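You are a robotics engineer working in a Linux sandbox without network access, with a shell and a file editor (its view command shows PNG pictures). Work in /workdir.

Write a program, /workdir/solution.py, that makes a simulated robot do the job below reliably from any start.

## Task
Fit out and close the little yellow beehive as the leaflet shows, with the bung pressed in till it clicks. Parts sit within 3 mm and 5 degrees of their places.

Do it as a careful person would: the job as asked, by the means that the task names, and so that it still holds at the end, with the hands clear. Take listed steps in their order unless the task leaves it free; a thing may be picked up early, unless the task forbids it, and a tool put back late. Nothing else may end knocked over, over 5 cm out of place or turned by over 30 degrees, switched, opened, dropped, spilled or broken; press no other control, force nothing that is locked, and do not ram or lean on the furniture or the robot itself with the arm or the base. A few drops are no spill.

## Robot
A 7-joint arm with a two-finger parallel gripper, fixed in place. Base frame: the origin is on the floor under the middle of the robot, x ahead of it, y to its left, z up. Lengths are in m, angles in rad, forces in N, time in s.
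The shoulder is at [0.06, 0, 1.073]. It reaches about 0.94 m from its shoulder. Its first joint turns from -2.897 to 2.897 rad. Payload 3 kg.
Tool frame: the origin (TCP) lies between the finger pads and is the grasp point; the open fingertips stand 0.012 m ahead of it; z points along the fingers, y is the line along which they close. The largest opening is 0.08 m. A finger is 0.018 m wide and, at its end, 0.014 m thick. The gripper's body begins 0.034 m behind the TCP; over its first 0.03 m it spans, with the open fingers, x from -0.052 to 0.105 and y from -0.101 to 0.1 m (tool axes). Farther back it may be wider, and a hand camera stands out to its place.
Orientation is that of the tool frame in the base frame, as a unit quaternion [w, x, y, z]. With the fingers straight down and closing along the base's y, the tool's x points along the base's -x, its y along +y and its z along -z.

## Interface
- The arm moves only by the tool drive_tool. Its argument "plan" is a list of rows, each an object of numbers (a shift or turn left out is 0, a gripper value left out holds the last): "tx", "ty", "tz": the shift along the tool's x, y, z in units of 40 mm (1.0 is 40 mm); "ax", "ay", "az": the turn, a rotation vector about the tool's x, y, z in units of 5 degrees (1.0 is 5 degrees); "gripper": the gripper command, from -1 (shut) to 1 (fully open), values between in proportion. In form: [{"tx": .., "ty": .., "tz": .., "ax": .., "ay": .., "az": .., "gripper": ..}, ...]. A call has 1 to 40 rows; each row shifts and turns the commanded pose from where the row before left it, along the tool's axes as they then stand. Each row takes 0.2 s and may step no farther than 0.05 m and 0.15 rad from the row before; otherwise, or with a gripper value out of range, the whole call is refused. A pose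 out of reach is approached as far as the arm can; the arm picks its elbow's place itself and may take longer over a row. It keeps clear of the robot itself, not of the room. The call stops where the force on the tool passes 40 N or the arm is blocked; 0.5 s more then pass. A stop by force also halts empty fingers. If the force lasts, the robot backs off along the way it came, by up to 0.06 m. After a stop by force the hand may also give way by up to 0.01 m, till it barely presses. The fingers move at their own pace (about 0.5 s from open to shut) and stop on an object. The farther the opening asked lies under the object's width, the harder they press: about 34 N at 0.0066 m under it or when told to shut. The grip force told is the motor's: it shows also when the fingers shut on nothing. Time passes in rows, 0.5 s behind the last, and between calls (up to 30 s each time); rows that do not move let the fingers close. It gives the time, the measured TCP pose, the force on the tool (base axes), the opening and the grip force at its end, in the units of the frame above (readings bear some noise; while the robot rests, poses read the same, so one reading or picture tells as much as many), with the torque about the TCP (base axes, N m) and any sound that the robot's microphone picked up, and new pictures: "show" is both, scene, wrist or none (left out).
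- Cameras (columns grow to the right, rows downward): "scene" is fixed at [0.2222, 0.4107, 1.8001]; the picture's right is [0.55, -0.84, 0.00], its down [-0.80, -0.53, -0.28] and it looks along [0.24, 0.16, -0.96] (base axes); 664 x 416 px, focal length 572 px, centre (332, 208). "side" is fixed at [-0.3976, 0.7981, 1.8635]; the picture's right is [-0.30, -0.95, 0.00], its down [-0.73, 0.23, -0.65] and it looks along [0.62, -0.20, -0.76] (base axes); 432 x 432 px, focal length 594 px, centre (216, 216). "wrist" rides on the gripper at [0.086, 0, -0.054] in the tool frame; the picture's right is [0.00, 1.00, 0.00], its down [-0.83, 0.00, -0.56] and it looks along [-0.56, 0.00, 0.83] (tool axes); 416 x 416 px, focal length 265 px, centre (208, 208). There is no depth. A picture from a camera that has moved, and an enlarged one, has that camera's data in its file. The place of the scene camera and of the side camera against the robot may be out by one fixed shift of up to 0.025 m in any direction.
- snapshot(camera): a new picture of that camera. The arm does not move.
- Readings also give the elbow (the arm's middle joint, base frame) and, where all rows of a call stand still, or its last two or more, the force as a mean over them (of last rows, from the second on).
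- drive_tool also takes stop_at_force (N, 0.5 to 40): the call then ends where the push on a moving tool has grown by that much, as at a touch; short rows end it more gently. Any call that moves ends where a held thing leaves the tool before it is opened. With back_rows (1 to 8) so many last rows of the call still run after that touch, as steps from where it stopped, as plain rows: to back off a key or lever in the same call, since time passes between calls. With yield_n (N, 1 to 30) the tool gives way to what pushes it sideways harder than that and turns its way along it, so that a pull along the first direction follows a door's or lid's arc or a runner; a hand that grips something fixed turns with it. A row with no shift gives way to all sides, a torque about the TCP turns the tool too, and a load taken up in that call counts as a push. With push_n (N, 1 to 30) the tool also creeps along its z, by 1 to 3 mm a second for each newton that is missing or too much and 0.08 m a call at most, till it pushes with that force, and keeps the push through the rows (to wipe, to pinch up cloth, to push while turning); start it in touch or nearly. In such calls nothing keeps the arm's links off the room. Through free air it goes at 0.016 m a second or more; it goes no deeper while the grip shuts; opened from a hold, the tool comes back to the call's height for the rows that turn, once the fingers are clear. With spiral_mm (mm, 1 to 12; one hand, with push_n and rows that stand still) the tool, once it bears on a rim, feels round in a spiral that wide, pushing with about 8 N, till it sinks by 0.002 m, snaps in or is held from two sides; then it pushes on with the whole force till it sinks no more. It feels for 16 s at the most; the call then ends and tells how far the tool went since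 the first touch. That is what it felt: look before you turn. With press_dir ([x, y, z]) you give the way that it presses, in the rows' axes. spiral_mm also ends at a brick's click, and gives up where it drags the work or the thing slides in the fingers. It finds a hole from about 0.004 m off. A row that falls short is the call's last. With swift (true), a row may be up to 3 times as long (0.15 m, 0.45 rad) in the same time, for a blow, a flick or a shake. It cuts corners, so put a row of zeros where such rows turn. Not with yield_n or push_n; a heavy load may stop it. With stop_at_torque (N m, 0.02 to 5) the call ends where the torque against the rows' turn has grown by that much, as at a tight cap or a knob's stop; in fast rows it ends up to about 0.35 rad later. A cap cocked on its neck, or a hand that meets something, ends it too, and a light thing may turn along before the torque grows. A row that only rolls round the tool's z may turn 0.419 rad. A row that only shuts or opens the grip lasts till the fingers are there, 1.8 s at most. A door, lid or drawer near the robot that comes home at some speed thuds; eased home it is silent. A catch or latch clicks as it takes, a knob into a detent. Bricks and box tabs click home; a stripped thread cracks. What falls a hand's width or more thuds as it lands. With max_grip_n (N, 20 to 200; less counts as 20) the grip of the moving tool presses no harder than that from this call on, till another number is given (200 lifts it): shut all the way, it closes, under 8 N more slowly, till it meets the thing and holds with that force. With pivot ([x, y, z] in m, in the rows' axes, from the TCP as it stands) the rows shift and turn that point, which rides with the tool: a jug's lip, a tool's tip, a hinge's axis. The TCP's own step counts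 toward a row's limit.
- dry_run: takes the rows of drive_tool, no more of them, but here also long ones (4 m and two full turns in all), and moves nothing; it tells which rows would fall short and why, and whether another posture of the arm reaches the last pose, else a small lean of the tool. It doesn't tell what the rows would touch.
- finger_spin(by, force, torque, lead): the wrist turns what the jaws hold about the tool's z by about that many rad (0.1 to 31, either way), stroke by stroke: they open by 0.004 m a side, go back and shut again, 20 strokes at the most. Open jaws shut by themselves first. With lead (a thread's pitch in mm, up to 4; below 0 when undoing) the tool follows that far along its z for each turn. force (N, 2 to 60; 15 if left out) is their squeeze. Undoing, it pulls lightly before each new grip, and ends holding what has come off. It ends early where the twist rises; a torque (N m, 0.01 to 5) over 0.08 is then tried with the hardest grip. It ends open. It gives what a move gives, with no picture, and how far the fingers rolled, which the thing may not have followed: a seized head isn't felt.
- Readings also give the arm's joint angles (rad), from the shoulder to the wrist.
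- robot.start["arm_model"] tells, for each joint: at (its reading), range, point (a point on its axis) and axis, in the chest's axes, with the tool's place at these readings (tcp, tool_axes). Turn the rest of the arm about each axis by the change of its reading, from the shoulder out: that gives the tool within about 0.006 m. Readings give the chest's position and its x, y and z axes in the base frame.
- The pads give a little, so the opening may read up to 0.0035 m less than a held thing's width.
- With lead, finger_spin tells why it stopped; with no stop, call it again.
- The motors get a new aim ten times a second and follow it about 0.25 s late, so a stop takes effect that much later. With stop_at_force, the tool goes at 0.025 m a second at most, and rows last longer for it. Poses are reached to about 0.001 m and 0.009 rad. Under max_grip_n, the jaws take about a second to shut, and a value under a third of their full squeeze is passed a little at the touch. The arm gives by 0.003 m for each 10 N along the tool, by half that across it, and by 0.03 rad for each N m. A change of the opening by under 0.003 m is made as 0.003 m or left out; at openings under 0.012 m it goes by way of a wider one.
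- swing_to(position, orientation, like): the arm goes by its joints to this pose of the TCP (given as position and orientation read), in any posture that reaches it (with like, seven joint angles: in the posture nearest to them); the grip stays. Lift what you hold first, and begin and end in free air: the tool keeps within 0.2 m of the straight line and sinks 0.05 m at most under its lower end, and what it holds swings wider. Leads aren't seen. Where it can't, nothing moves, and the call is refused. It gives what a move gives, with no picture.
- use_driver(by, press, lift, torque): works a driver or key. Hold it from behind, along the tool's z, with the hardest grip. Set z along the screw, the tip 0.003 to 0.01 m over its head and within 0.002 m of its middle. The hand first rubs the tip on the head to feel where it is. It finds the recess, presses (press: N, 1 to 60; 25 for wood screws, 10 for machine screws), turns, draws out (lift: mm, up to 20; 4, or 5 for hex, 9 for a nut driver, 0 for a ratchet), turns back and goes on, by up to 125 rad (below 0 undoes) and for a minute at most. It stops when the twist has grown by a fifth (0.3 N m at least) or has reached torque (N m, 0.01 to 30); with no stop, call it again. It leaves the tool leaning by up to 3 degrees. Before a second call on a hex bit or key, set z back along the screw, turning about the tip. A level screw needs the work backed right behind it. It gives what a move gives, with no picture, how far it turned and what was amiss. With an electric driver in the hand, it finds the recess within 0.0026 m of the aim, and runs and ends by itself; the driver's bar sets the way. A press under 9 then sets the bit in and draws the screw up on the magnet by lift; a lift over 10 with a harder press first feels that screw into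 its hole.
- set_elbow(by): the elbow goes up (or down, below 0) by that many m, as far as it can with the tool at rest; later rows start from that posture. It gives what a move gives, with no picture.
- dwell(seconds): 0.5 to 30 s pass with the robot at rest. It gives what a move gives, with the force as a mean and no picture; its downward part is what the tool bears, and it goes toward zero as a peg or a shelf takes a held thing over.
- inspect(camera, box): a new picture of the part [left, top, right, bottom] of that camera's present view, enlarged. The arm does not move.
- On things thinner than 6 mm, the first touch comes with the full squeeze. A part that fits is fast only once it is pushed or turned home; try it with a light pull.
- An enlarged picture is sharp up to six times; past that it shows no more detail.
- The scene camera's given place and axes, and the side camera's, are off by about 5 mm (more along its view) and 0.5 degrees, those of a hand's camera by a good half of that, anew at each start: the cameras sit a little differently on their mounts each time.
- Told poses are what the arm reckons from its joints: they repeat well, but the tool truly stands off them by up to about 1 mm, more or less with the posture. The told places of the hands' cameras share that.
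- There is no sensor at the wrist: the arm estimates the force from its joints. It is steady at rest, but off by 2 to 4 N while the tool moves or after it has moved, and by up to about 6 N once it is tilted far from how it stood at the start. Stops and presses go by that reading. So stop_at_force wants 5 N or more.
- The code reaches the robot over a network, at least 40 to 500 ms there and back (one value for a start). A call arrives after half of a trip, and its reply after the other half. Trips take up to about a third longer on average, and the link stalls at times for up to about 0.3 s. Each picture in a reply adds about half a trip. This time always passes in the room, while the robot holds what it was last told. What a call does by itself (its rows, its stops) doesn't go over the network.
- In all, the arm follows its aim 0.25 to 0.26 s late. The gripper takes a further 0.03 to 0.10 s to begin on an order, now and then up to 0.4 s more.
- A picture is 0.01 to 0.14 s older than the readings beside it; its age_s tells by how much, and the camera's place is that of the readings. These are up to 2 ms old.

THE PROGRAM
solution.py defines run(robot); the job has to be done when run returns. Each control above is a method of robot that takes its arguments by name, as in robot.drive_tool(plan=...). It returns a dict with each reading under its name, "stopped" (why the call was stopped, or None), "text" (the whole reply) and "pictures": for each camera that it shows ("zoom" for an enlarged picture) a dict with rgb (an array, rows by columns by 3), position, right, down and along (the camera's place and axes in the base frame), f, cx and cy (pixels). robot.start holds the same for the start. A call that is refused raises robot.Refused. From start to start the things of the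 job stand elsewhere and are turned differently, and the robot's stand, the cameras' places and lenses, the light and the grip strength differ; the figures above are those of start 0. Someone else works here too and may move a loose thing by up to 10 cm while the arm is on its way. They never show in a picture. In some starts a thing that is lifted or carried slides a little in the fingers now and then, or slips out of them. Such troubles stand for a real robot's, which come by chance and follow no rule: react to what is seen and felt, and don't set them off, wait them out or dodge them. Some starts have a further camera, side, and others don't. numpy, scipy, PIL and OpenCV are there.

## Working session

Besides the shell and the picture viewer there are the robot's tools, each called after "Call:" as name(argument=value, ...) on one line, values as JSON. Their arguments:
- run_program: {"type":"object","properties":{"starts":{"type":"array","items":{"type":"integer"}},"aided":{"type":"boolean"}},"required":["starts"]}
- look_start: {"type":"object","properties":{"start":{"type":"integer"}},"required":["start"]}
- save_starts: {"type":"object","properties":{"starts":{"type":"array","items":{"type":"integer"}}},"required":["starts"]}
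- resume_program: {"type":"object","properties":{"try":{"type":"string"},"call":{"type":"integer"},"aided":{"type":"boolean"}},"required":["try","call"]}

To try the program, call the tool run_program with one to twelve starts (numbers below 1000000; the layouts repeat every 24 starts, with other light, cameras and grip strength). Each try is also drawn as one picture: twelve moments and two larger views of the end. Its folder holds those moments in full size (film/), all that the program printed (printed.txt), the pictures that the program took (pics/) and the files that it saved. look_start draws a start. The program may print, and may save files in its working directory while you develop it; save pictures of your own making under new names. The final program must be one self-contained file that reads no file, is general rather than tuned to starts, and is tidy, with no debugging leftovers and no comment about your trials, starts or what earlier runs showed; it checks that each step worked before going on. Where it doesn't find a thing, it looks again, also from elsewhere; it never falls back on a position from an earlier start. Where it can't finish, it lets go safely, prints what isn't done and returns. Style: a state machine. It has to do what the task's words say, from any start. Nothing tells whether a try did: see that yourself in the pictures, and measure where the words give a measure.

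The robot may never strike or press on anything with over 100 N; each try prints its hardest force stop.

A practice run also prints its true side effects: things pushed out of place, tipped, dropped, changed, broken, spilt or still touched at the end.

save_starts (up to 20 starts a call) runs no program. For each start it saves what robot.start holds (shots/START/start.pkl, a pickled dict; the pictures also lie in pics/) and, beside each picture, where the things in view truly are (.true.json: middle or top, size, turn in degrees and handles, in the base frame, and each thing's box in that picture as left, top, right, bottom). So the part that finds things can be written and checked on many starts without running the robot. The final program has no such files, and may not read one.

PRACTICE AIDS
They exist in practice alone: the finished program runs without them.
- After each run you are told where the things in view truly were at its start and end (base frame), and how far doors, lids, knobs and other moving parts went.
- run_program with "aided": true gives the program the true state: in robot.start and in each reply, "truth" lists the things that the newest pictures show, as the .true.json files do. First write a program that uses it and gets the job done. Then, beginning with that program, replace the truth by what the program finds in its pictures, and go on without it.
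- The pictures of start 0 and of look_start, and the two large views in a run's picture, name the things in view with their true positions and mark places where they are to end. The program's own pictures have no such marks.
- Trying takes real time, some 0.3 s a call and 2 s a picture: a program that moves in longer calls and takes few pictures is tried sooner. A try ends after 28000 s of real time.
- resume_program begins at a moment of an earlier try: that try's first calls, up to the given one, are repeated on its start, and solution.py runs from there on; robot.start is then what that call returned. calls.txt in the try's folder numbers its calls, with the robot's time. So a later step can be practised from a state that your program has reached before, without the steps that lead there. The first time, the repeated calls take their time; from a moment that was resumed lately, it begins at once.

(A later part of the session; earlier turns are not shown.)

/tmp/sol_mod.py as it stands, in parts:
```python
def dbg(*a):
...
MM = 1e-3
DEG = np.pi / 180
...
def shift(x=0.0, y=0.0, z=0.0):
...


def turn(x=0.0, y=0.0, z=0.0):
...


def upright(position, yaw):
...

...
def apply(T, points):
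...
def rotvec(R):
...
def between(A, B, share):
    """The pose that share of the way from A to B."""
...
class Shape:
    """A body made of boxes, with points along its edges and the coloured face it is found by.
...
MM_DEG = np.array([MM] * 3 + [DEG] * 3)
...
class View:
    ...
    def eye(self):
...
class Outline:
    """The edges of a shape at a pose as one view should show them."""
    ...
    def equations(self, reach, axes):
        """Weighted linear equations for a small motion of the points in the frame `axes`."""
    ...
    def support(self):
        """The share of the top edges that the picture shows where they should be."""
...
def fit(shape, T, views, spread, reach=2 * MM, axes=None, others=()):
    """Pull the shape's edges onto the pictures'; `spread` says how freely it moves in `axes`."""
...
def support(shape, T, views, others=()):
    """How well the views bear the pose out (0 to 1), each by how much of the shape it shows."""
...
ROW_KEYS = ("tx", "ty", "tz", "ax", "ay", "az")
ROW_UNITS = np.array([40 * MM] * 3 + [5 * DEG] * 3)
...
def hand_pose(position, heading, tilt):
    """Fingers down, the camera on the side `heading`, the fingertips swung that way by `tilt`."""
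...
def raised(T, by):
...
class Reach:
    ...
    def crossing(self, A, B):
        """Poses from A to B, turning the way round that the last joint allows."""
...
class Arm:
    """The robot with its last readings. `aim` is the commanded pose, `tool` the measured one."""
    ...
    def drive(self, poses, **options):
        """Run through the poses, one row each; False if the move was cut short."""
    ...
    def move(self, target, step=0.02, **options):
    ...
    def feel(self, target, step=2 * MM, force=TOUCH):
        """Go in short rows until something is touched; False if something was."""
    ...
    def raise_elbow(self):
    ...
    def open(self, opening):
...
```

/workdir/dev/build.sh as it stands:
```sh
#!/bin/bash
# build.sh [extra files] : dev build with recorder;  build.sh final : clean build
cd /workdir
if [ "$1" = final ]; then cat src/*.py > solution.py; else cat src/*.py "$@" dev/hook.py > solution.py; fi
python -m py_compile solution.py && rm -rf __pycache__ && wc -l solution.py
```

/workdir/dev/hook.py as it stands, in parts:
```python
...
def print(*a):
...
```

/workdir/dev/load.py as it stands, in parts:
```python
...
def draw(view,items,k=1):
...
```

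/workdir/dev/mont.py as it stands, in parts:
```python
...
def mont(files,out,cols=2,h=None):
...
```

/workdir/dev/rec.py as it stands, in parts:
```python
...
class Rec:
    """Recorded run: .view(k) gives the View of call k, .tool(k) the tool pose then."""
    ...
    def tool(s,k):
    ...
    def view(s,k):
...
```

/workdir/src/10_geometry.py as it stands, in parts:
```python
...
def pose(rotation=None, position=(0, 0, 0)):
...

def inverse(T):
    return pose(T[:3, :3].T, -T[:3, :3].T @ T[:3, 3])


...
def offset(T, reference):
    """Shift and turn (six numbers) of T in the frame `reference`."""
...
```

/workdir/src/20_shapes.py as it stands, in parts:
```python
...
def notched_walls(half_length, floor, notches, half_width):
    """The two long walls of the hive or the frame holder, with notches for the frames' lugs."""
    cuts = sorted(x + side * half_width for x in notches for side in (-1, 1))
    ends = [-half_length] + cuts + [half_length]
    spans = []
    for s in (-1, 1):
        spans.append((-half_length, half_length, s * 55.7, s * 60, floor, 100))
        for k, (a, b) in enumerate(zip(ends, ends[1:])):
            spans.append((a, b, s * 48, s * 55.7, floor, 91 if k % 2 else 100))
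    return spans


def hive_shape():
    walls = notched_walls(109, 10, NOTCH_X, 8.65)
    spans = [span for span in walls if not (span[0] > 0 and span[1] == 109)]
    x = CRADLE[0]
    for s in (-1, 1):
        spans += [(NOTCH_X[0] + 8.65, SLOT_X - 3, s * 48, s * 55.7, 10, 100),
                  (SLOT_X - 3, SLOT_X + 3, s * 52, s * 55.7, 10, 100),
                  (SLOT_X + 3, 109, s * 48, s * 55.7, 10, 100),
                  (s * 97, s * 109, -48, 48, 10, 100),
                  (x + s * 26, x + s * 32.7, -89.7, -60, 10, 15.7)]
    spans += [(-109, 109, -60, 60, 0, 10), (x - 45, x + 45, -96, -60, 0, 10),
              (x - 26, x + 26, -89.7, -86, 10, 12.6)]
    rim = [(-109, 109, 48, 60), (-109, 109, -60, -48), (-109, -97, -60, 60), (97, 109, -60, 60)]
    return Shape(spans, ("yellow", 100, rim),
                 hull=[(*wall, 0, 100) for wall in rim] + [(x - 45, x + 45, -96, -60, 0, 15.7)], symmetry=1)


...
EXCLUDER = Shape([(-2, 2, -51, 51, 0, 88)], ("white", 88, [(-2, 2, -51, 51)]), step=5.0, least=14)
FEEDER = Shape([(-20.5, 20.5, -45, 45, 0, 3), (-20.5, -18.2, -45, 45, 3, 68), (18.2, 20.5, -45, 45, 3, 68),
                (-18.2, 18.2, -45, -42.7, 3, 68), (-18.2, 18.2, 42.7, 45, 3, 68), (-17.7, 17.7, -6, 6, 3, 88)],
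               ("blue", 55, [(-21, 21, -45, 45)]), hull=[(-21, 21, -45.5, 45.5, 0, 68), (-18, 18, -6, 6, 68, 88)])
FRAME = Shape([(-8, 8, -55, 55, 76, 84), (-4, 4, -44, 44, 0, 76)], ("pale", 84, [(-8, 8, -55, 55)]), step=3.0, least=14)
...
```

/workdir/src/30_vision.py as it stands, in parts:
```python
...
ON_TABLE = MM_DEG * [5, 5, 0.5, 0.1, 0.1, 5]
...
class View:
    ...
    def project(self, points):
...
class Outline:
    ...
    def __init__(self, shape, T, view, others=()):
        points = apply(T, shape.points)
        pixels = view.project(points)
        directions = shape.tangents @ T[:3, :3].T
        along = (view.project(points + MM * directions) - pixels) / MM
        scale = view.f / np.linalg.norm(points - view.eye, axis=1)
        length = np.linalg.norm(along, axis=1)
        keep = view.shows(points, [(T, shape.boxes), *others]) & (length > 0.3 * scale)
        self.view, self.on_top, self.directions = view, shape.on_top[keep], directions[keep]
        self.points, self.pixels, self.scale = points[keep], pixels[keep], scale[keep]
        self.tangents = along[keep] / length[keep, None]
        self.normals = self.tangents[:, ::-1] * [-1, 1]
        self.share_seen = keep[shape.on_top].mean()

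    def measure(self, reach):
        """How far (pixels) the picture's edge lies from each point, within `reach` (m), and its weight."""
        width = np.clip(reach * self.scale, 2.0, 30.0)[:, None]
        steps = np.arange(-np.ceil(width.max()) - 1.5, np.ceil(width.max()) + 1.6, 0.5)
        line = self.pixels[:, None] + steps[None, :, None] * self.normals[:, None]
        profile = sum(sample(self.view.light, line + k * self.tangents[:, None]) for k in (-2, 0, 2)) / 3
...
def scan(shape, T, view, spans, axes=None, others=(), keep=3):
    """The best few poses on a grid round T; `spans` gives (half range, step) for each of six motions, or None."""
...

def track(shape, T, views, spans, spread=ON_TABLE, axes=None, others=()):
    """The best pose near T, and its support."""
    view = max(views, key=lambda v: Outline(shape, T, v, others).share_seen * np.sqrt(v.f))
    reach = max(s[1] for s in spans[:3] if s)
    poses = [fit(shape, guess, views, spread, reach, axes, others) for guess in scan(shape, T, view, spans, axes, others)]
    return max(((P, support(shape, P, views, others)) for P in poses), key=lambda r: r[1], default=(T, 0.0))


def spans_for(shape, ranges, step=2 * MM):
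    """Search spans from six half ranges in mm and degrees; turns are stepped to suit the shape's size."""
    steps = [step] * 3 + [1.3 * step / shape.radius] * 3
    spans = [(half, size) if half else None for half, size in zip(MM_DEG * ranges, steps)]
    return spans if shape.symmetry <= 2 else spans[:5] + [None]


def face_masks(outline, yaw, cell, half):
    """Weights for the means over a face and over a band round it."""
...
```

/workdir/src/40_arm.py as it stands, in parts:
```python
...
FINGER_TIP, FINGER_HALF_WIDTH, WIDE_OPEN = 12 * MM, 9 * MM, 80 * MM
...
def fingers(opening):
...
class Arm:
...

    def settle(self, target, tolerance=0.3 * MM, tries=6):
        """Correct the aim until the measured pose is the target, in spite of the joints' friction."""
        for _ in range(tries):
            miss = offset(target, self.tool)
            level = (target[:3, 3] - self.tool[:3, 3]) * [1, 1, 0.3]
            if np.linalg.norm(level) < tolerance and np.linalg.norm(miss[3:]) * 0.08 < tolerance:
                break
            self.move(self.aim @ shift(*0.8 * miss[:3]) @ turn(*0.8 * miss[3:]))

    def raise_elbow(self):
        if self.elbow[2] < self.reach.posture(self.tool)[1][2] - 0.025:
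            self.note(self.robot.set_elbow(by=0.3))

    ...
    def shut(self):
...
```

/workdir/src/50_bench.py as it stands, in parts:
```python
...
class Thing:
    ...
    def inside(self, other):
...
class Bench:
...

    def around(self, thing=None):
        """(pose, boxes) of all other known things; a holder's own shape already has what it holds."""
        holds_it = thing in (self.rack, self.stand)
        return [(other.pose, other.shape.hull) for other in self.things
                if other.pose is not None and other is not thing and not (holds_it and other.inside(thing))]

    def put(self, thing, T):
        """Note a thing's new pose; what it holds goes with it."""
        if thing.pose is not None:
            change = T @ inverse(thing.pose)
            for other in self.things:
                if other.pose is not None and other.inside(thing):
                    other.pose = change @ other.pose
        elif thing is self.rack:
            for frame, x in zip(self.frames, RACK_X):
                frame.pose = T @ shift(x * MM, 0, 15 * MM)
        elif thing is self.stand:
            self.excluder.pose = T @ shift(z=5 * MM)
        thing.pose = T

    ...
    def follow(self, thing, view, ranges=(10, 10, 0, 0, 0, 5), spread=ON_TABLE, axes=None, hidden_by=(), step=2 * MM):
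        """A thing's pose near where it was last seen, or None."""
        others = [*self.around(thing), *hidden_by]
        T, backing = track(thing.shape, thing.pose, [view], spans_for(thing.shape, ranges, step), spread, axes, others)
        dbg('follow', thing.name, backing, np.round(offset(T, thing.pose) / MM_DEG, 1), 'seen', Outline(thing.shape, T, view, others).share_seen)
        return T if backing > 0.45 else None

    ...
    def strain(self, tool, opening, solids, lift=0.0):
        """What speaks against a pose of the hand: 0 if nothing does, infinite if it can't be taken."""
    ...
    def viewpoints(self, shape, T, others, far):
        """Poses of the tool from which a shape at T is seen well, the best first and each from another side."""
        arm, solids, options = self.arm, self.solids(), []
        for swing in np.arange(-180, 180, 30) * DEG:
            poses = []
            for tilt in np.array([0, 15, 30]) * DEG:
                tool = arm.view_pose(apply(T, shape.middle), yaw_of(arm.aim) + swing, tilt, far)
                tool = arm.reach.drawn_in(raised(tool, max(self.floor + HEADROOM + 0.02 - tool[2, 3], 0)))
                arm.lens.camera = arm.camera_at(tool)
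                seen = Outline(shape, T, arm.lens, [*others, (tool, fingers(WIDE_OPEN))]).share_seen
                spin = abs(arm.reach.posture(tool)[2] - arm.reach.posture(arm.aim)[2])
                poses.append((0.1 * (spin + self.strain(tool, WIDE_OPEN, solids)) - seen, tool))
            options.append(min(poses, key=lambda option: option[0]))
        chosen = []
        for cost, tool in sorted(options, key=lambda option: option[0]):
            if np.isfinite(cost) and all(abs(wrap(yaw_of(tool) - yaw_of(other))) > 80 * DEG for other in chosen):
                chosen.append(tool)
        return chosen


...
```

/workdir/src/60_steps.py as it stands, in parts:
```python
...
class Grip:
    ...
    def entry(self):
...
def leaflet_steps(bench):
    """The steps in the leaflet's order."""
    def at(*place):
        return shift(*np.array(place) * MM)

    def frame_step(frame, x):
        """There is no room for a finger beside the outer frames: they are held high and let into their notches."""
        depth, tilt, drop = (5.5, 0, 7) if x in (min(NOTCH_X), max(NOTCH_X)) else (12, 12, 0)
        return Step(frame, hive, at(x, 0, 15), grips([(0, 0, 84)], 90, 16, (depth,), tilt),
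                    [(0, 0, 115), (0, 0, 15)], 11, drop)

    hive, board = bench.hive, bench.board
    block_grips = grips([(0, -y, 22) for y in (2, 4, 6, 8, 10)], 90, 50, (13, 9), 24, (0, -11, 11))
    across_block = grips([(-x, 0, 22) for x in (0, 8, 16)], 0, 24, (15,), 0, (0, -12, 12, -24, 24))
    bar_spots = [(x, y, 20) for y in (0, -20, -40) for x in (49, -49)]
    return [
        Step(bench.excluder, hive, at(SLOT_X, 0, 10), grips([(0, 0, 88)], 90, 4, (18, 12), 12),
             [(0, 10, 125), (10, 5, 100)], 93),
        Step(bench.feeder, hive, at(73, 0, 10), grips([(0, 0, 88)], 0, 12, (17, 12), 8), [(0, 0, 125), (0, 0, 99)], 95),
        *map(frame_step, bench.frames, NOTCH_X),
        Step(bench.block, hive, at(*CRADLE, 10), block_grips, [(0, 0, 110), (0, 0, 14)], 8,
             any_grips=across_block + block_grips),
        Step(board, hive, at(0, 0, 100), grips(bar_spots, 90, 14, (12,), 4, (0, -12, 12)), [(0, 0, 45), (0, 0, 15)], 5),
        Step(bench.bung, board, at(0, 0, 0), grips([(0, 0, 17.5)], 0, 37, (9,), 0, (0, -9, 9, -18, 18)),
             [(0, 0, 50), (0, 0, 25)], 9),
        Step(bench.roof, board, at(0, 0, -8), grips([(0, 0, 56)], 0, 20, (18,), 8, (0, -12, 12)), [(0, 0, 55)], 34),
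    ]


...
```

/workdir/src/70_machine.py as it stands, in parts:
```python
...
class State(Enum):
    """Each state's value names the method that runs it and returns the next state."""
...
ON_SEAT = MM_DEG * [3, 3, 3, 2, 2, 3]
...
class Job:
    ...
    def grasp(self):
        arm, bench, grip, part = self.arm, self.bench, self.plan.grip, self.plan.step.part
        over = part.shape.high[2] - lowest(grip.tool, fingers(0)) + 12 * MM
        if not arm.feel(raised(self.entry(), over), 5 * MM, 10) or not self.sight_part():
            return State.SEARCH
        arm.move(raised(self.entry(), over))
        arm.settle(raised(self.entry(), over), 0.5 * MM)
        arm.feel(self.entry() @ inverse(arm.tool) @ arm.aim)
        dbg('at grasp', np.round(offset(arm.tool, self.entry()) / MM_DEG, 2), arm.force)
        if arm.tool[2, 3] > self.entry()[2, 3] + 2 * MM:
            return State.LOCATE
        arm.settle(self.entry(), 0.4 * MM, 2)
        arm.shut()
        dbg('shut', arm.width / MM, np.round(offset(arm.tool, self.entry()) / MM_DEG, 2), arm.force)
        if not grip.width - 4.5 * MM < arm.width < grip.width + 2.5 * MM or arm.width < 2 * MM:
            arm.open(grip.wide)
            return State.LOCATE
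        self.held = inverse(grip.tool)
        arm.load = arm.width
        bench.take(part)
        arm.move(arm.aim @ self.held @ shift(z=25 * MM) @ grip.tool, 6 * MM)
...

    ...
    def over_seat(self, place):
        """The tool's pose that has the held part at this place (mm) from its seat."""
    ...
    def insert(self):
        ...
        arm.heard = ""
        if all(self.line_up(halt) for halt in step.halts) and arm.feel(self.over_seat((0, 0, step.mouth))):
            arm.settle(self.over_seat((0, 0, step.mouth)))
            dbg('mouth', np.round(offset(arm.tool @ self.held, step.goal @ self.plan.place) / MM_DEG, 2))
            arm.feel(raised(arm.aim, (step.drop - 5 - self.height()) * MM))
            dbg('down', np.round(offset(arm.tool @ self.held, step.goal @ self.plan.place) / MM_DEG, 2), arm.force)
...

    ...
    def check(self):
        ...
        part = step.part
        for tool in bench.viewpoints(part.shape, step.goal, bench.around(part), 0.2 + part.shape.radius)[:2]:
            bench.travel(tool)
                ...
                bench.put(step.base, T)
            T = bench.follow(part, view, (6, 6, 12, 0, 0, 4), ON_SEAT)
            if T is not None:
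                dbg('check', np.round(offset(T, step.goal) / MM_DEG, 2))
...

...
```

View /tmp/a.png

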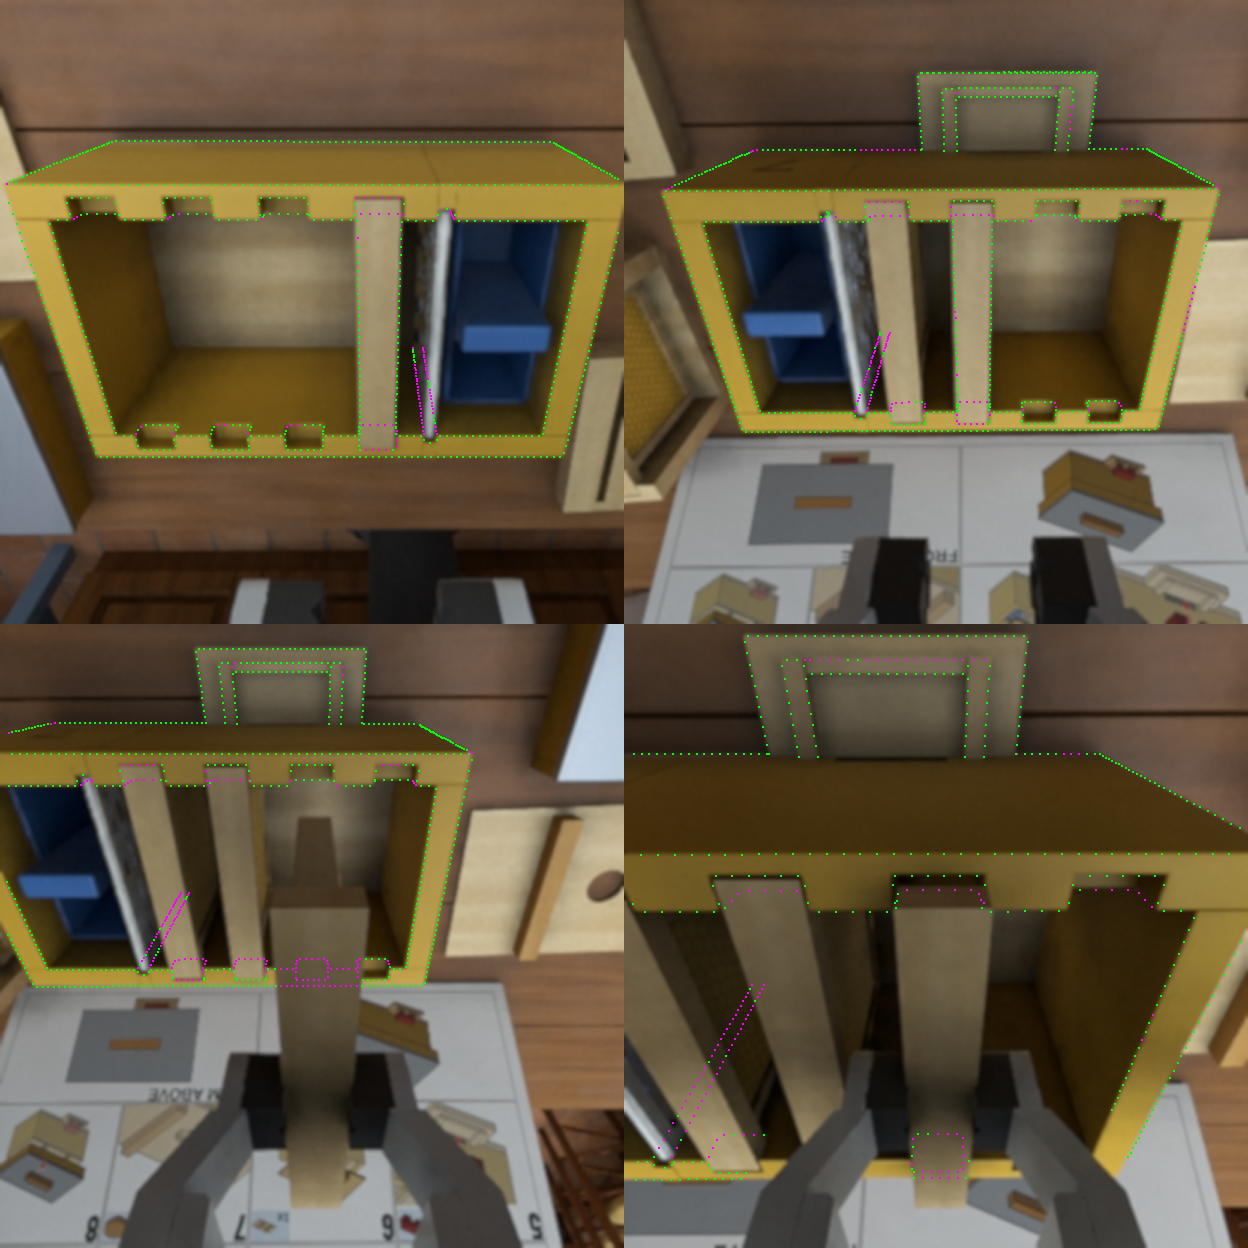

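```bash
cd /workdir && python - <<'EOF'
p='/workdir/src/10_geometry.py'; s=open(p).read()
s=s.replace('''def inverse(T):
    return pose(T[:3, :3].T, -T[:3, :3].T @ T[:3, 3])
''','''def inverse(T):
    return np.linalg.inv(T)
''')
open(p,'w').write(s)
EOF
cd dev && python - <<'EOF'
from rec import *
r=Rec('013')
print(r.log[50][2]['text'][:900])
for a,b in ((44,53),(115,121),(151,159),(186,193)):
    T0=r.tool(b-1); print()
    for k in range(a+1,b+1):
        rows=r.log[k][1]['plan']; d=np.sum([[x.get(n,0) for n in ROW_KEYS] for x in rows],0)*ROW_UNITS/MM_DEG
        print(k,len(rows),'cmd',np.round(d,2),'moved',np.round(offset(r.tool(k),r.tool(k-1))/MM_DEG,2))
EOF
```

```text
clock: 123.0
position: [0.4877, 0.5646, 0.926]
orientation: [-0.04, 0.918, 0.383, 0.097]
force: [-0.2, 1.6, 0.1]
ft_torque: [-0.16, -0.02, -0.12]
width: 0.0043
gripper_force: 34.2
joint angles: [0.55, 0.597, 0.428, 1.723, -0.405, 0.691, -2.756]
elbow: [0.2461, 0.1541, 1.2921]
joints allow a turn about the tool's z of: [5.585, -1.047]
chest position: [0.0002, -0.0001, 1.073]
chest axes: [[1.0, 0.0, 0.0], [0.0, 1.0, 0.0], [0.0, 0.0, 1.0]]

45 7 cmd [-6.67 -9.85  5.85  0.02 -0.09  0.09] moved [ -6.57 -10.02   5.55  -0.    -0.     0.  ]
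46 1 cmd [-0.27  0.19  0.97  0.08 -0.06 -0.16] moved [-0.18 -0.35  1.19  0.09 -0.11 -0.46]
47 1 cmd [-0.13  0.48  0.02  0.01  0.03  0.21] moved [-0.48  1.55  0.2  -0.09  0.11  0.46]
48 1 cmd [ 0.25 -0.77 -0.15  0.08 -0.06 -0.16] moved [ 0.38 -1.63 -0.12  0.09 -0.11 -0.46]
49 1 cmd [-0.06  0.53 -0.05  0.01  0.03  0.21] moved [ 0.05  1.34 -0.6  -0.1   0.1   0.5 ]
50 1 cmd [-0.1  -0.54  0.43  0.08 -0.06 -0.19] moved [ 0.12 -1.34  0.43  0.05  0.   -0.51]
51 1 cmd [-0.2   0.53  0.08  0.04 -0.06  0.21] moved [-0.22  0.42  0.36  0.48 -0.4   0.56]
52 40 cmd [-16.29   0.52  78.12   0.     0.     0.  ] moved [-16.1    1.12  79.89  -0.03   0.11  -0.15]
53 9 cmd [-3.67  0.12 17.58  0.    0.    0.  ] moved [-1.7  -0.4  11.29  0.    0.    0.  ]

116 3 cmd [ 0.58  0.63  4.11 -0.08 -0.16  0.06] moved [ 0.78  1.31  4.53 -0.28 -0.24 -0.13]
117 1 cmd [ 1.42 -0.48 -0.04 -0.09 -0.16 -0.04] moved [ 0.98 -1.13 -0.14 -0.11 -0.04 -0.1 ]
118 1 cmd [ 0.63  0.42  0.07 -0.   -0.13  0.04] moved [ 1.13  0.36 -0.57  0.23 -0.53  0.09]
119 1 cmd [-0.27  0.14  0.52 -0.18  0.3  -0.03] moved [-0.25 -0.14  0.24 -0.69  0.46 -0.05]
120 1 cmd [-0.07  0.25  0.33  0.37 -0.07  0.01] moved [-0.24  0.28  0.34  0.62  0.    0.06]
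121 5 cmd [1.35 0.03 9.   0.   0.   0.  ] moved [ 1.63  0.18  9.16 -0.15  0.06  0.01]

152 3 cmd [-0.63  0.13  4.59  0.02 -0.24 -0.05] moved [-0.49  0.67  4.86  0.   -0.    0.11]
153 1 cmd [-0.81 -0.92  1.82  0.3   0.06 -0.22] moved [-0.71 -0.78  0.95  0.57  0.11 -0.13]
154 1 cmd [-0.24 -0.28  1.06 -0.15 -0.03 -0.12] moved [ 0.45 -0.63  1.37 -0.    0.   -0.  ]
155 1 cmd [-0.6   0.22 -0.03 -0.15 -0.03 -0.12] moved [-1.47  0.78  0.21 -0.02 -0.   -0.51]
156 1 cmd [ 0.58 -0.4  -0.2  -0.14 -0.03  0.29] moved [ 1.13 -1.13 -0.18 -0.44 -0.07  0.63]
157 1 cmd [-0.32  0.51 -0.05  0.22  0.03 -0.22] moved [-0.83  1.28  0.17  0.44  0.07 -0.63]
158 1 cmd [ 0.35 -0.51 -0.18 -0.14 -0.03  0.29] moved [ 1.   -1.55 -0.07 -0.19 -0.09  0.62]
159 8 cmd [ 1.17 -0.04 15.76  0.    0.    0.  ] moved [0.15 0.41 9.62 0.01 0.   0.15]

187 3 cmd [-0.14 -0.24  4.13  0.01 -0.17  0.08] moved [ 0.   -0.15  4.2  -0.    0.   -0.  ]
188 1 cmd [-1.05  0.19 -0.56  0.09 -0.01 -0.13] moved [-0.71  0.   -0.1   0.11  0.04 -0.  ]
189 1 cmd [-0.48  0.19 -0.48  0.   -0.05 -0.13] moved [ 0.    0.   -0.1   0.06  0.15  0.  ]
190 1 cmd [-0.48  0.19 -0.4  -0.05 -0.17 -0.13] moved [ 0.07  0.21  0.1   0.04 -0.11 -0.26]
191 1 cmd [-0.54  0.01 -0.48 -0.08 -0.09  0.07] moved [ 0.   -0.   -0.2   0.11  0.04  0.  ]
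192 1 cmd [-0.54  0.01 -0.32 -0.17 -0.12  0.07] moved [-0.07  0.21  0.1  -0.47 -0.07  0.26]
193 1 cmd [-0.49 -0.15 -0.4   0.21 -0.06 -0.13] moved [-1.34 -0.2  -0.5   0.24 -0.27 -0.26]
```

```bash
cd /workdir/dev && cat > dims.py <<'EOF'
from rec import *
def dimfit(build,par,free,groups,sched=(1.5,1.0,.7,.6),spread=MM_DEG*[5,5,.5,.1,.1,5],show=None):
    """groups: list of [T,[(view,others)...]]; each view also gets its own small shift."""
    par=dict(par); items=[[T,v,o] for T,vs in groups for v,o in vs]
    for w in sched:
      for it in range(2):
        sh=build(par); d={}
        for k in free:
            s2=build({**par,k:par[k]+1e-3}); assert len(s2.points)==len(sh.points),k; d[k]=(s2.points-sh.points)/1e-3
        N=np.eye(len(free))*1e0; g=np.zeros(len(free))
        for item in items:
            T,v,o=item; T=item[0]=fit(sh,T,[v],spread,w*MM,others=o); ol=Outline(sh,T,v,o)
            if len(ol.points)<10: continue
            P=apply(T,sh.points); idx=np.array([np.abs(P-p).sum(1).argmin() for p in ol.points])
            A,m=ol.equations(w*MM,T); B=np.stack([(A[:,:3]*d[k][idx]).sum(1) for k in free],1)
            M=np.linalg.inv(A.T@A+np.diag(1/spread**2)); Pj=B-A@(M@(A.T@B))
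            N+=B.T@Pj; g+=Pj.T@m
        for k,x in zip(free,np.linalg.solve(N,g)): par[k]+=x
    sd=np.sqrt(np.diag(np.linalg.inv(N)))
    print({k:(round(float(par[k]),2),round(float(s),2)) for k,s in zip(free,sd)})
    sh=build(par); print('support',np.round([support(sh,T,[v],o) for T,v,o in items],2))
    if show: mont([draw(v,[(sh,T,o)],1.5) for T,v,o in [items[i] for i in show]],'/tmp/a.png',2)
    return par
EOF
python - <<'EOF'
from dims import *
def hive(p):
    spans=[]; x=p['cx']
    for s in (-1,1):
        cuts=[-109]+[p['n%d'%i]+e*p['nw'] for i in (3,2,1,0) for e in (-1,1)]+[p['sx']-p['sw'],p['sx']+p['sw'],109]
        spans.append((-109,109,s*p['ny'],s*60,10,100))
        for k,(a,b) in enumerate(zip(cuts,cuts[1:])):
            spans.append((a,b,s*(p['sy'] if k==9 else p['iy']),s*p['ny'],10,p['nz'] if k%2 and k<9 else 100))
        spans+=[(s*p['ix'],s*109,-p['iy'],p['iy'],10,100),(x+s*p['ci'],x+s*p['co'],-p['cf'],-60,10,p['ch'])]
    spans+=[(-109,109,-60,60,0,10),(x-p['lw'],x+p['lw'],-96,-60,0,10),(x-p['ci'],x+p['ci'],-p['cf'],-p['cl'],10,p['lh'])]
    return Shape(spans,step=2.01)
par=dict(cx=-30.1,n0=22.1,n1=-12.1,n2=-46.1,n3=-80.1,nw=8.7,sx=46.1,sw=3.1,ny=55.7,sy=52.1,iy=48.1,nz=91.1,ix=97.1,ci=26.1,co=32.7,cf=89.7,ch=15.7,lw=45.1,cl=86.1,lh=12.6)
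G=[]
for run in ('011','012','013'):
    r=Rec(run); H=upright((0.4558,0.5976,0.7396),-45*DEG)
    G.append([H,[(r.view(k),()) for k in (6,8,10,12)]])
dimfit(hive,par,list(par),G,spread=MM_DEG*[5,5,2,.2,.2,5])
def feeder(p):
    a,b,h,t=p['a'],p['b'],p['h'],p['t']
    return Shape([(-a,a,-b,b,0,3),(-a,-a+t,-b,b,3,h),(a-t,a,-b,b,3,h),(-a+t,a-t,-b,-b+t,3,h),(-a+t,a-t,b-t,b,3,h),(-p['d'],p['d'],-p['w'],p['w'],3,p['H'])],step=2.01)
F=upright((0.5386,0.3095,0.7396),128.8*DEG); G=[]
for run,ks in (('012',(60,62,67,69)),('013',(62,64))):
    r=Rec(run); G.append([F,[(r.view(k),()) for k in ks]])
par=dict(a=20.5,b=45,h=68,t=2.3,d=17.7,w=6,H=88)
dimfit(feeder,par,['a','b','h','t','d','w'],G,sched=(2,1.5,1,.8),show=(0,1,4,5))
EOF
```

```text
{'cx': (-30.08, 0.09), 'n0': (22.02, 0.13), 'n1': (-12.01, 0.13), 'n2': (-46.1, 0.12), 'n3': (-80.15, 0.12), 'nw': (8.79, 0.06), 'sx': (46.01, 0.09), 'sw': (3.24, 0.08), 'ny': (55.99, 0.05), 'sy': (52.02, 0.17), 'iy': (48.25, 0.04), 'nz': (90.14, 0.22), 'ix': (97.32, 0.05), 'ci': (26.25, 0.15), 'co': (32.44, 0.15), 'cf': (89.56, 0.16), 'ch': (15.95, 0.52), 'lw': (44.76, 0.11), 'cl': (86.11, 0.12), 'lh': (13.21, 0.47)}
support [0.95 0.99 0.95 0.97 0.95 0.99 0.95 0.97 0.95 0.99 0.95 0.97]
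{'a': (20.41, 0.07), 'b': (45.08, 0.12), 'h': (66.29, 0.29), 't': (2.01, 0.07), 'd': (17.37, 0.22), 'w': (5.83, 0.06)}
support [0.97 0.7  0.98 0.63 0.98 0.96]
```

View /tmp/a.png

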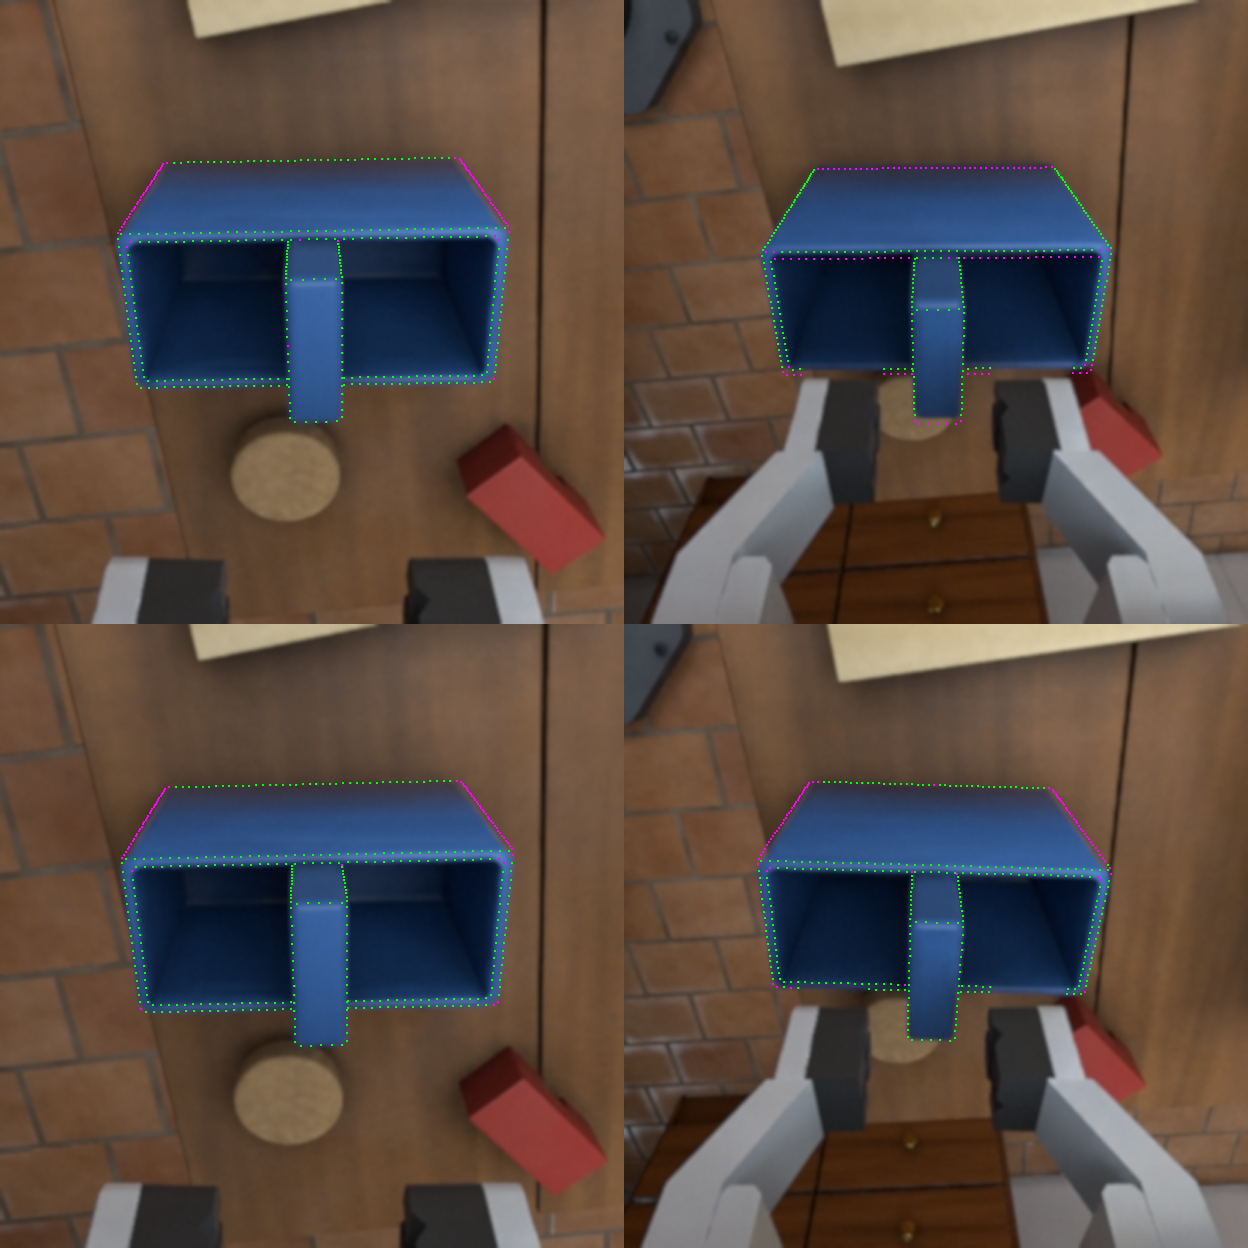

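```bash
cd /workdir && python - <<'EOF'
p='/workdir/src/20_shapes.py'; s=open(p).read()
s=s.replace("s * 55.7","s * 56").replace("8.65","8.8").replace("SLOT_X - 3,","SLOT_X - 3.2,").replace("SLOT_X + 3,","SLOT_X + 3.2,")
s=s.replace("s * 48,","s * 48.2,").replace("(s * 97, s * 109, -48, 48, 10, 100)","(s * 97.3, s * 109, -48.2, 48.2, 10, 100)")
s=s.replace("(x + s * 26, x + s * 32.7, -89.7, -60, 10, 15.7)","(x + s * 26.2, x + s * 32.4, -89.6, -60, 10, 16)").replace("(x - 26, x + 26, -89.7, -86, 10, 12.6)","(x - 26.2, x + 26.2, -89.6, -86, 10, 13)").replace("0, 15.7)]","0, 16)]")
a=s.index("FEEDER = Shape("); b=s.index("               (\"blue\"")
s=s[:a]+'''FEEDER = Shape([(-20.4, 20.4, -45, 45, 0, 3), (-20.4, -18.4, -45, 45, 3, 66.3), (18.4, 20.4, -45, 45, 3, 66.3),
                (-18.4, 18.4, -45, -43, 3, 66.3), (-18.4, 18.4, 43, 45, 3, 66.3), (-17.4, 17.4, -5.8, 5.8, 3, 88)],
'''+s[b:]
s=s.replace("(-21, 21, -45.5, 45.5, 0, 68), (-18, 18, -6, 6, 68, 88)","(-21, 21, -45.5, 45.5, 0, 67), (-18, 18, -6, 6, 67, 88)")
open(p,'w').write(s)
EOF
cat > dev/e6.py <<'EOF'

def run(robot):
    a = Arm(robot); rng = np.random.default_rng(0); res = {}
    def err(T):
        e = offset(a.tool, T); d = (a.tool - T)[:3, 3]
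        return np.r_[d / MM, rotvec(a.tool[:3, :3] @ T[:3, :3].T) / DEG]
    def fix(T, gp, gr, dz=0, rows=1):
        miss = offset(T, a.tool)
        B = raised(a.aim @ shift(*gp * miss[:3]) @ turn(*gr * miss[3:]), dz)
        a.drive([between(a.aim, B, (k + 1) / rows) for k in range(rows)])
    for P, hd, tl in (((0.45, 0.45, 1.0), 45, 12), ((0.5, 0.55, 0.93), -135, 0), ((0.35, 0.4, 0.96), 135, 8)):
        T0 = hand_pose(P, hd * DEG, tl * DEG)
        a.move(raised(a.aim, 1.1 - a.aim[2, 3])); a.drive(a.reach.crossing(a.aim, raised(T0, 0.1))); a.raise_elbow()
        for name, gp, gr, dz, rows in (('none', 0, 0, -1.5, 1), ('p.8', .8, 0, 0, 1), ('p.4', .4, 0, 0, 1), ('p.4r.2', .4, .2, 0, 1), ('p.5d', .5, 0, -1.5, 1), ('p.5r.2d', .5, .2, -1.5, 1), ('p.8slow', .8, .4, 0, 4)):
            for rep in range(2):
                T = T0 @ shift(*rng.uniform(-5, 5, 3) * MM) @ turn(*rng.uniform(-1, 1, 3) * DEG)
                a.move(raised(T, 0.03) @ shift(*rng.uniform(-2, 2, 3) * MM)); a.feel(T); E = [err(T)]
                for k in range(5):
                    fix(T, gp, gr, dz * MM, rows); T = raised(T, dz * MM); E.append(err(T))
                res.setdefault(name, []).append(E)
    for name, E in res.items():
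        E = np.array(E)
        print(name, 'xy', np.round(np.sqrt((E[..., :2] ** 2).sum(2).mean(0)), 2), 'z', np.round(np.sqrt((E[..., 2] ** 2).mean(0)), 1), 'yaw', np.round(np.sqrt((E[..., 5] ** 2).mean(0)), 2), 'lean', np.round(np.sqrt((E[..., 3:5] ** 2).sum(2).mean(0)), 2))
EOF
dev/build.sh dev/e6.py
```

```text
1401 solution.py
```

Call:
run_program(starts=[0], aided=true)

```text
start 0: the program ran to its end; ended at 468 s after 302 calls; force stops 0; side effects: none; picture: runs/014_start0/film.png
truly, at the start (base frame, m): comb frame middle [0.63, 0.496, 0.797], turned -40.0 degrees; comb frame middle [0.666, 0.465, 0.797], turned -40.0 degrees; comb frame middle [0.702, 0.435, 0.797], turned -40.0 degrees; comb frame middle [0.738, 0.404, 0.797], turned -40.0 degrees; queen excluder middle [0.501, 0.398, 0.789], turned -42.0 degrees; bee feeder middle [0.539, 0.309, 0.784], turned -51.0 degrees; entrance block middle [0.663, 0.28, 0.751], turned 172.0 degrees; crown board middle [0.305, 0.816, 0.75], turned -43.0 degrees; hive roof middle [0.169, 0.736, 0.768], turned -44.0 degrees; feed hole bung middle [0.586, 0.236, 0.749], turned -123.0 degrees; excluder holder middle [0.503, 0.396, 0.751], turned -42.0 degrees; mating hive body middle [0.443, 0.585, 0.79], turned -45.0 degrees; frame holder middle [0.684, 0.45, 0.79], turned -40.0 degrees
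truly, at the end (base frame, m): comb frame middle [0.63, 0.496, 0.797], turned -40.0 degrees; comb frame middle [0.666, 0.465, 0.797], turned -40.0 degrees; comb frame middle [0.702, 0.435, 0.797], turned -40.0 degrees; comb frame middle [0.738, 0.404, 0.797], turned -40.0 degrees; queen excluder middle [0.501, 0.398, 0.789], turned -42.0 degrees; bee feeder middle [0.539, 0.309, 0.784], turned -51.0 degrees; entrance block middle [0.663, 0.28, 0.751], turned 172.0 degrees; crown board middle [0.305, 0.816, 0.75], turned -43.0 degrees; hive roof middle [0.169, 0.736, 0.768], turned -44.0 degrees; feed hole bung middle [0.586, 0.236, 0.749], turned -123.0 degrees; excluder holder middle [0.503, 0.396, 0.751], turned -42.0 degrees; mating hive body middle [0.443, 0.585, 0.79], turned -45.0 degrees; frame holder middle [0.684, 0.45, 0.79], turned -40.0 degrees
none xy [1.13 1.08 1.04 1.06 1.02 1.03] z [1.6 2.1 1.6 2.1 1.8 2. ] yaw [0.21 0.2  0.2  0.2  0.2  0.2 ] lean [0.13 0.18 0.18 0.15 0.18 0.15]
p.8 xy [1.7  0.81 0.55 0.71 0.64 0.53] z [1.9 0.6 0.4 0.4 0.5 0.3] yaw [0.18 0.19 0.19 0.18 0.19 0.17] lean [0.2  0.2  0.21 0.22 0.25 0.19]
p.4 xy [1.68 1.   0.89 0.58 0.57 0.44] z [1.8 1.4 0.9 0.5 0.4 0.3] yaw [0.09 0.11 0.08 0.07 0.08 0.11] lean [0.23 0.23 0.22 0.22 0.23 0.23]
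p.4r.2 xy [1.79 1.09 0.76 0.68 0.45 0.36] z [1.7 0.9 0.6 0.7 0.4 0.3] yaw [0.17 0.17 0.15 0.14 0.14 0.14] lean [0.24 0.23 0.18 0.13 0.13 0.13]
p.5d xy [2.08 1.32 0.94 0.37 0.28 0.35] z [1.3 0.7 0.7 0.3 0.3 0.3] yaw [0.2 0.2 0.2 0.2 0.2 0.2] lean [0.16 0.15 0.15 0.15 0.19 0.15]
p.5r.2d xy [2.46 1.05 0.84 0.4  0.43 0.36] z [1.8 1.  0.2 0.5 0.4 0.1] yaw [0.15 0.16 0.16 0.16 0.19 0.2 ] lean [0.25 0.24 0.24 0.2  0.21 0.21]
p.8slow xy [1.92 0.58 0.74 0.62 0.48 0.44] z [2.1 0.8 0.2 0.1 0.3 0.1] yaw [0.16 0.22 0.13 0.1  0.1  0.1 ] lean [0.2  0.16 0.23 0.22 0.25 0.18]
```

```bash
cd /workdir && python - <<'EOF'
p='/workdir/src/40_arm.py'; s=open(p).read()
a=s.index("    def settle("); b=s.index("    def raise_elbow(")
s=s[:a]+'''    def settle(self, target):
        """Come down onto the target in small steps, each taking out half of the arm's lag; False at a touch."""
        heights = np.array([6, 4.5, 3, 1.5, 0, 0, 0, 0, 0]) * MM
        if not self.feel(raised(target, heights[0]), 3 * MM):
            return False
        for height, lower in zip(heights, heights[1:]):
            miss = (raised(target, height) - self.tool)[:3, 3]
            if height == 0 and np.linalg.norm(miss * [1, 1, 0.5]) < 0.35 * MM:
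                break
            if not self.feel(raised(shift(*0.5 * miss) @ self.aim, lower - height), 4 * MM):
                return False
        return True

'''+s[b:]
open(p,'w').write(s)

p='/workdir/src/30_vision.py'; s=open(p).read()
a=s.index("def track("); b=s.index("def spans_for(")
s=s[:a]+'''def track(shape, T, views, spans, spread=ON_TABLE, axes=None, others=()):
    """The best pose near T, and its support: by a scan, then by a finer one round the best of that."""
    view = max(views, key=lambda v: Outline(shape, T, v, others).share_seen * np.sqrt(v.f))
    best = T, 0.0
    for keep in (3, 2):
        reach = max(s[1] for s in spans[:3] if s)
        for guess in scan(shape, best[0], view, spans, axes, others, keep):
            P = fit(shape, guess, views, spread, reach, axes, others)
            best = max(best, (P, support(shape, P, views, others)), key=lambda r: r[1])
        if not 0.3 < best[1] < 0.9:
            break
        spans = [s and (1.5 * s[1], s[1] / 2) for s in spans]
    return best


'''+s[b:]
s=s.replace('''        self.share_seen = keep[shape.on_top].mean()
''','''        self.share_seen = keep[shape.on_top].mean()

    def telling(self):
        """How much the top edges would move in the picture if the shape stood higher (0 to 1)."""
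        moved = ((self.view.project(self.points + [0, 0, MM]) - self.pixels) * self.normals).sum(1) / (MM * self.scale)
        return self.share_seen * np.abs(moved[self.on_top]).mean() if self.on_top.any() else 0.0
''')
open(p,'w').write(s)

p='/workdir/src/50_bench.py'; s=open(p).read()
a=s.index("    def around("); b=s.index("    def put(")
s=s[:a]+'''    def around(self, thing=None, exact=False):
        """(pose, boxes) of all other known things; a holder's own shape already has what it holds."""
        holds_it = thing in (self.rack, self.stand)
        return [(other.pose, other.shape.boxes if exact and other is self.hive else other.shape.hull)
                for other in self.things
                if other.pose is not None and other is not thing and not (holds_it and other.inside(thing))]

'''+s[b:]
s=s.replace("others = [*self.around(thing), *hidden_by]","others = [*self.around(thing, exact=True), *hidden_by]")
s=s.replace('''                seen = Outline(shape, T, arm.lens, [*others, (tool, fingers(WIDE_OPEN))]).share_seen
''','''                outline = Outline(shape, T, arm.lens, [*others, (tool, fingers(WIDE_OPEN))])
''').replace("self.strain(tool, WIDE_OPEN, solids)) - seen, tool))","self.strain(tool, WIDE_OPEN, solids))\n                              - outline.share_seen - 2 * outline.telling(), tool))")
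s=s.replace("for tilt in np.array([0, 15, 30]) * DEG:","for tilt in np.array([-10, 5, 20]) * DEG:")
open(p,'w').write(s)

p='/workdir/src/70_machine.py'; s=open(p).read()
a=s.index("        arm.move(raised(self.entry(), over))\n"); b=s.index("        arm.shut()")
s=s[:a]+'''        arm.move(raised(self.entry(), over))
        arm.settle(self.entry())
        dbg('at grasp', np.round(offset(arm.tool, self.entry()) / MM_DEG, 2), arm.force)
        if arm.tool[2, 3] > self.entry()[2, 3] + 2 * MM:
            return State.LOCATE
'''+s[b:]
s=s.replace(''' and arm.feel(self.over_seat((0, 0, step.mouth))):
            arm.settle(self.over_seat((0, 0, step.mouth)))
''',''' and arm.settle(self.over_seat((0, 0, step.mouth))):
''')
s=s.replace("(step.drop - 5 - self.height())","((step.drop - 1 if step.drop else -5) - self.height())")
s=s.replace("bench.viewpoints(part.shape, step.goal, bench.around(part), 0.2 + part.shape.radius)","bench.viewpoints(part.shape, step.goal, bench.around(part, True), 0.17 + part.shape.radius)")
s=s.replace('''            T = bench.follow(part, view, (6, 6, 12, 0, 0, 4), ON_SEAT)
''','''            others = bench.around(part, True)
            T = fit(part.shape, step.goal, [view], MM_DEG * [1, 1, 0.3, 0.3, 0.5, 1], 2 * MM, others=others)
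            dbg('check seat', support(part.shape, T, [view], others), np.round(offset(T, step.goal) / MM_DEG, 2), 'telling', Outline(part.shape, T, view, others).telling())
            T = bench.follow(part, view, (6, 6, 12, 0, 0, 4), ON_SEAT)
''')
open(p,'w').write(s)
p='/workdir/src/60_steps.py'; s=open(p).read()
s=s.replace("(0, 0, 15)], 11, drop","(0, 0, 19)], 11, drop").replace("(0, 0, 99)], 95","(0, 0, 102)], 95").replace("(0, 0, 14)], 8","(0, 0, 16)], 8")
open(p,'w').write(s)
EOF
dev/build.sh; cat > dev/lg <<'EOF'
#!/bin/bash
# lg RUN [from-pattern] : condensed log
grep -v "  at \|travel \|== LOC\|== CAR\|== REL\|== CHE\|== GRA\|== INS" /workdir/runs/$1*/log.txt | sed 's/the force on the tool changed by as much as was asked; the commanded po[a-z ]*//; s/  */ /g; s/-0\. /0 /g; s/ 0\. / 0 /g' | cut -c1-${W:-120} | sed -n "/${2:-.}/,\$p"
EOF
chmod +x dev/lg
```

```text
1396 solution.py
```

Call:
run_program(starts=[0], aided=true)

```text
start 0: the program ran to its end; ended at 782 s after 410 calls; force stops 0; side effects: none; picture: runs/015_start0/film.png
truly, at the start (base frame, m): comb frame middle [0.63, 0.496, 0.797], turned -40.0 degrees; comb frame middle [0.666, 0.465, 0.797], turned -40.0 degrees; comb frame middle [0.702, 0.435, 0.797], turned -40.0 degrees; comb frame middle [0.738, 0.404, 0.797], turned -40.0 degrees; queen excluder middle [0.501, 0.398, 0.789], turned -42.0 degrees; bee feeder middle [0.539, 0.309, 0.784], turned -51.0 degrees; entrance block middle [0.663, 0.28, 0.751], turned 172.0 degrees; crown board middle [0.305, 0.816, 0.75], turned -43.0 degrees; hive roof middle [0.169, 0.736, 0.768], turned -44.0 degrees; feed hole bung middle [0.586, 0.236, 0.749], turned -123.0 degrees; excluder holder middle [0.503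, 0.396, 0.751], turned -42.0 degrees; mating hive body middle [0.443, 0.585, 0.79], turned -45.0 degrees; frame holder middle [0.684, 0.45, 0.79], turned -40.0 degrees
truly, at the end (base frame, m): comb frame middle [0.401, 0.655, 0.797], turned -45.0 degrees; comb frame middle [0.425, 0.631, 0.797], turned 135.0 degrees; comb frame middle [0.45, 0.607, 0.797], turned 135.0 degrees; comb frame middle [0.474, 0.583, 0.797], turned -45.0 degrees; queen excluder middle [0.491, 0.565, 0.794], turned 135.0 degrees; bee feeder middle [0.508, 0.546, 0.794], turned 135.0 degrees; entrance block middle [0.384, 0.568, 0.761], turned 135.0 degrees; crown board middle [0.456, 0.598, 0.85], turned -45.0 degrees; hive roof middle [0.457, 0.597, 0.858], turned -46.0 degrees; feed hole bung middle [0.456, 0.598, 0.849], turned -153.0 degrees; mating hive body middle [0.445, 0.585, 0.79], turned -45.0 degrees; excluder holder middle [0.502, 0.397, 0.751], turned -42.0 degrees; beehive leaflet middle [0.625, 0.766, 0.873], turned -45.0 degrees; frame holder middle [0.684, 0.45, 0.79], turned -40.0 degrees
```

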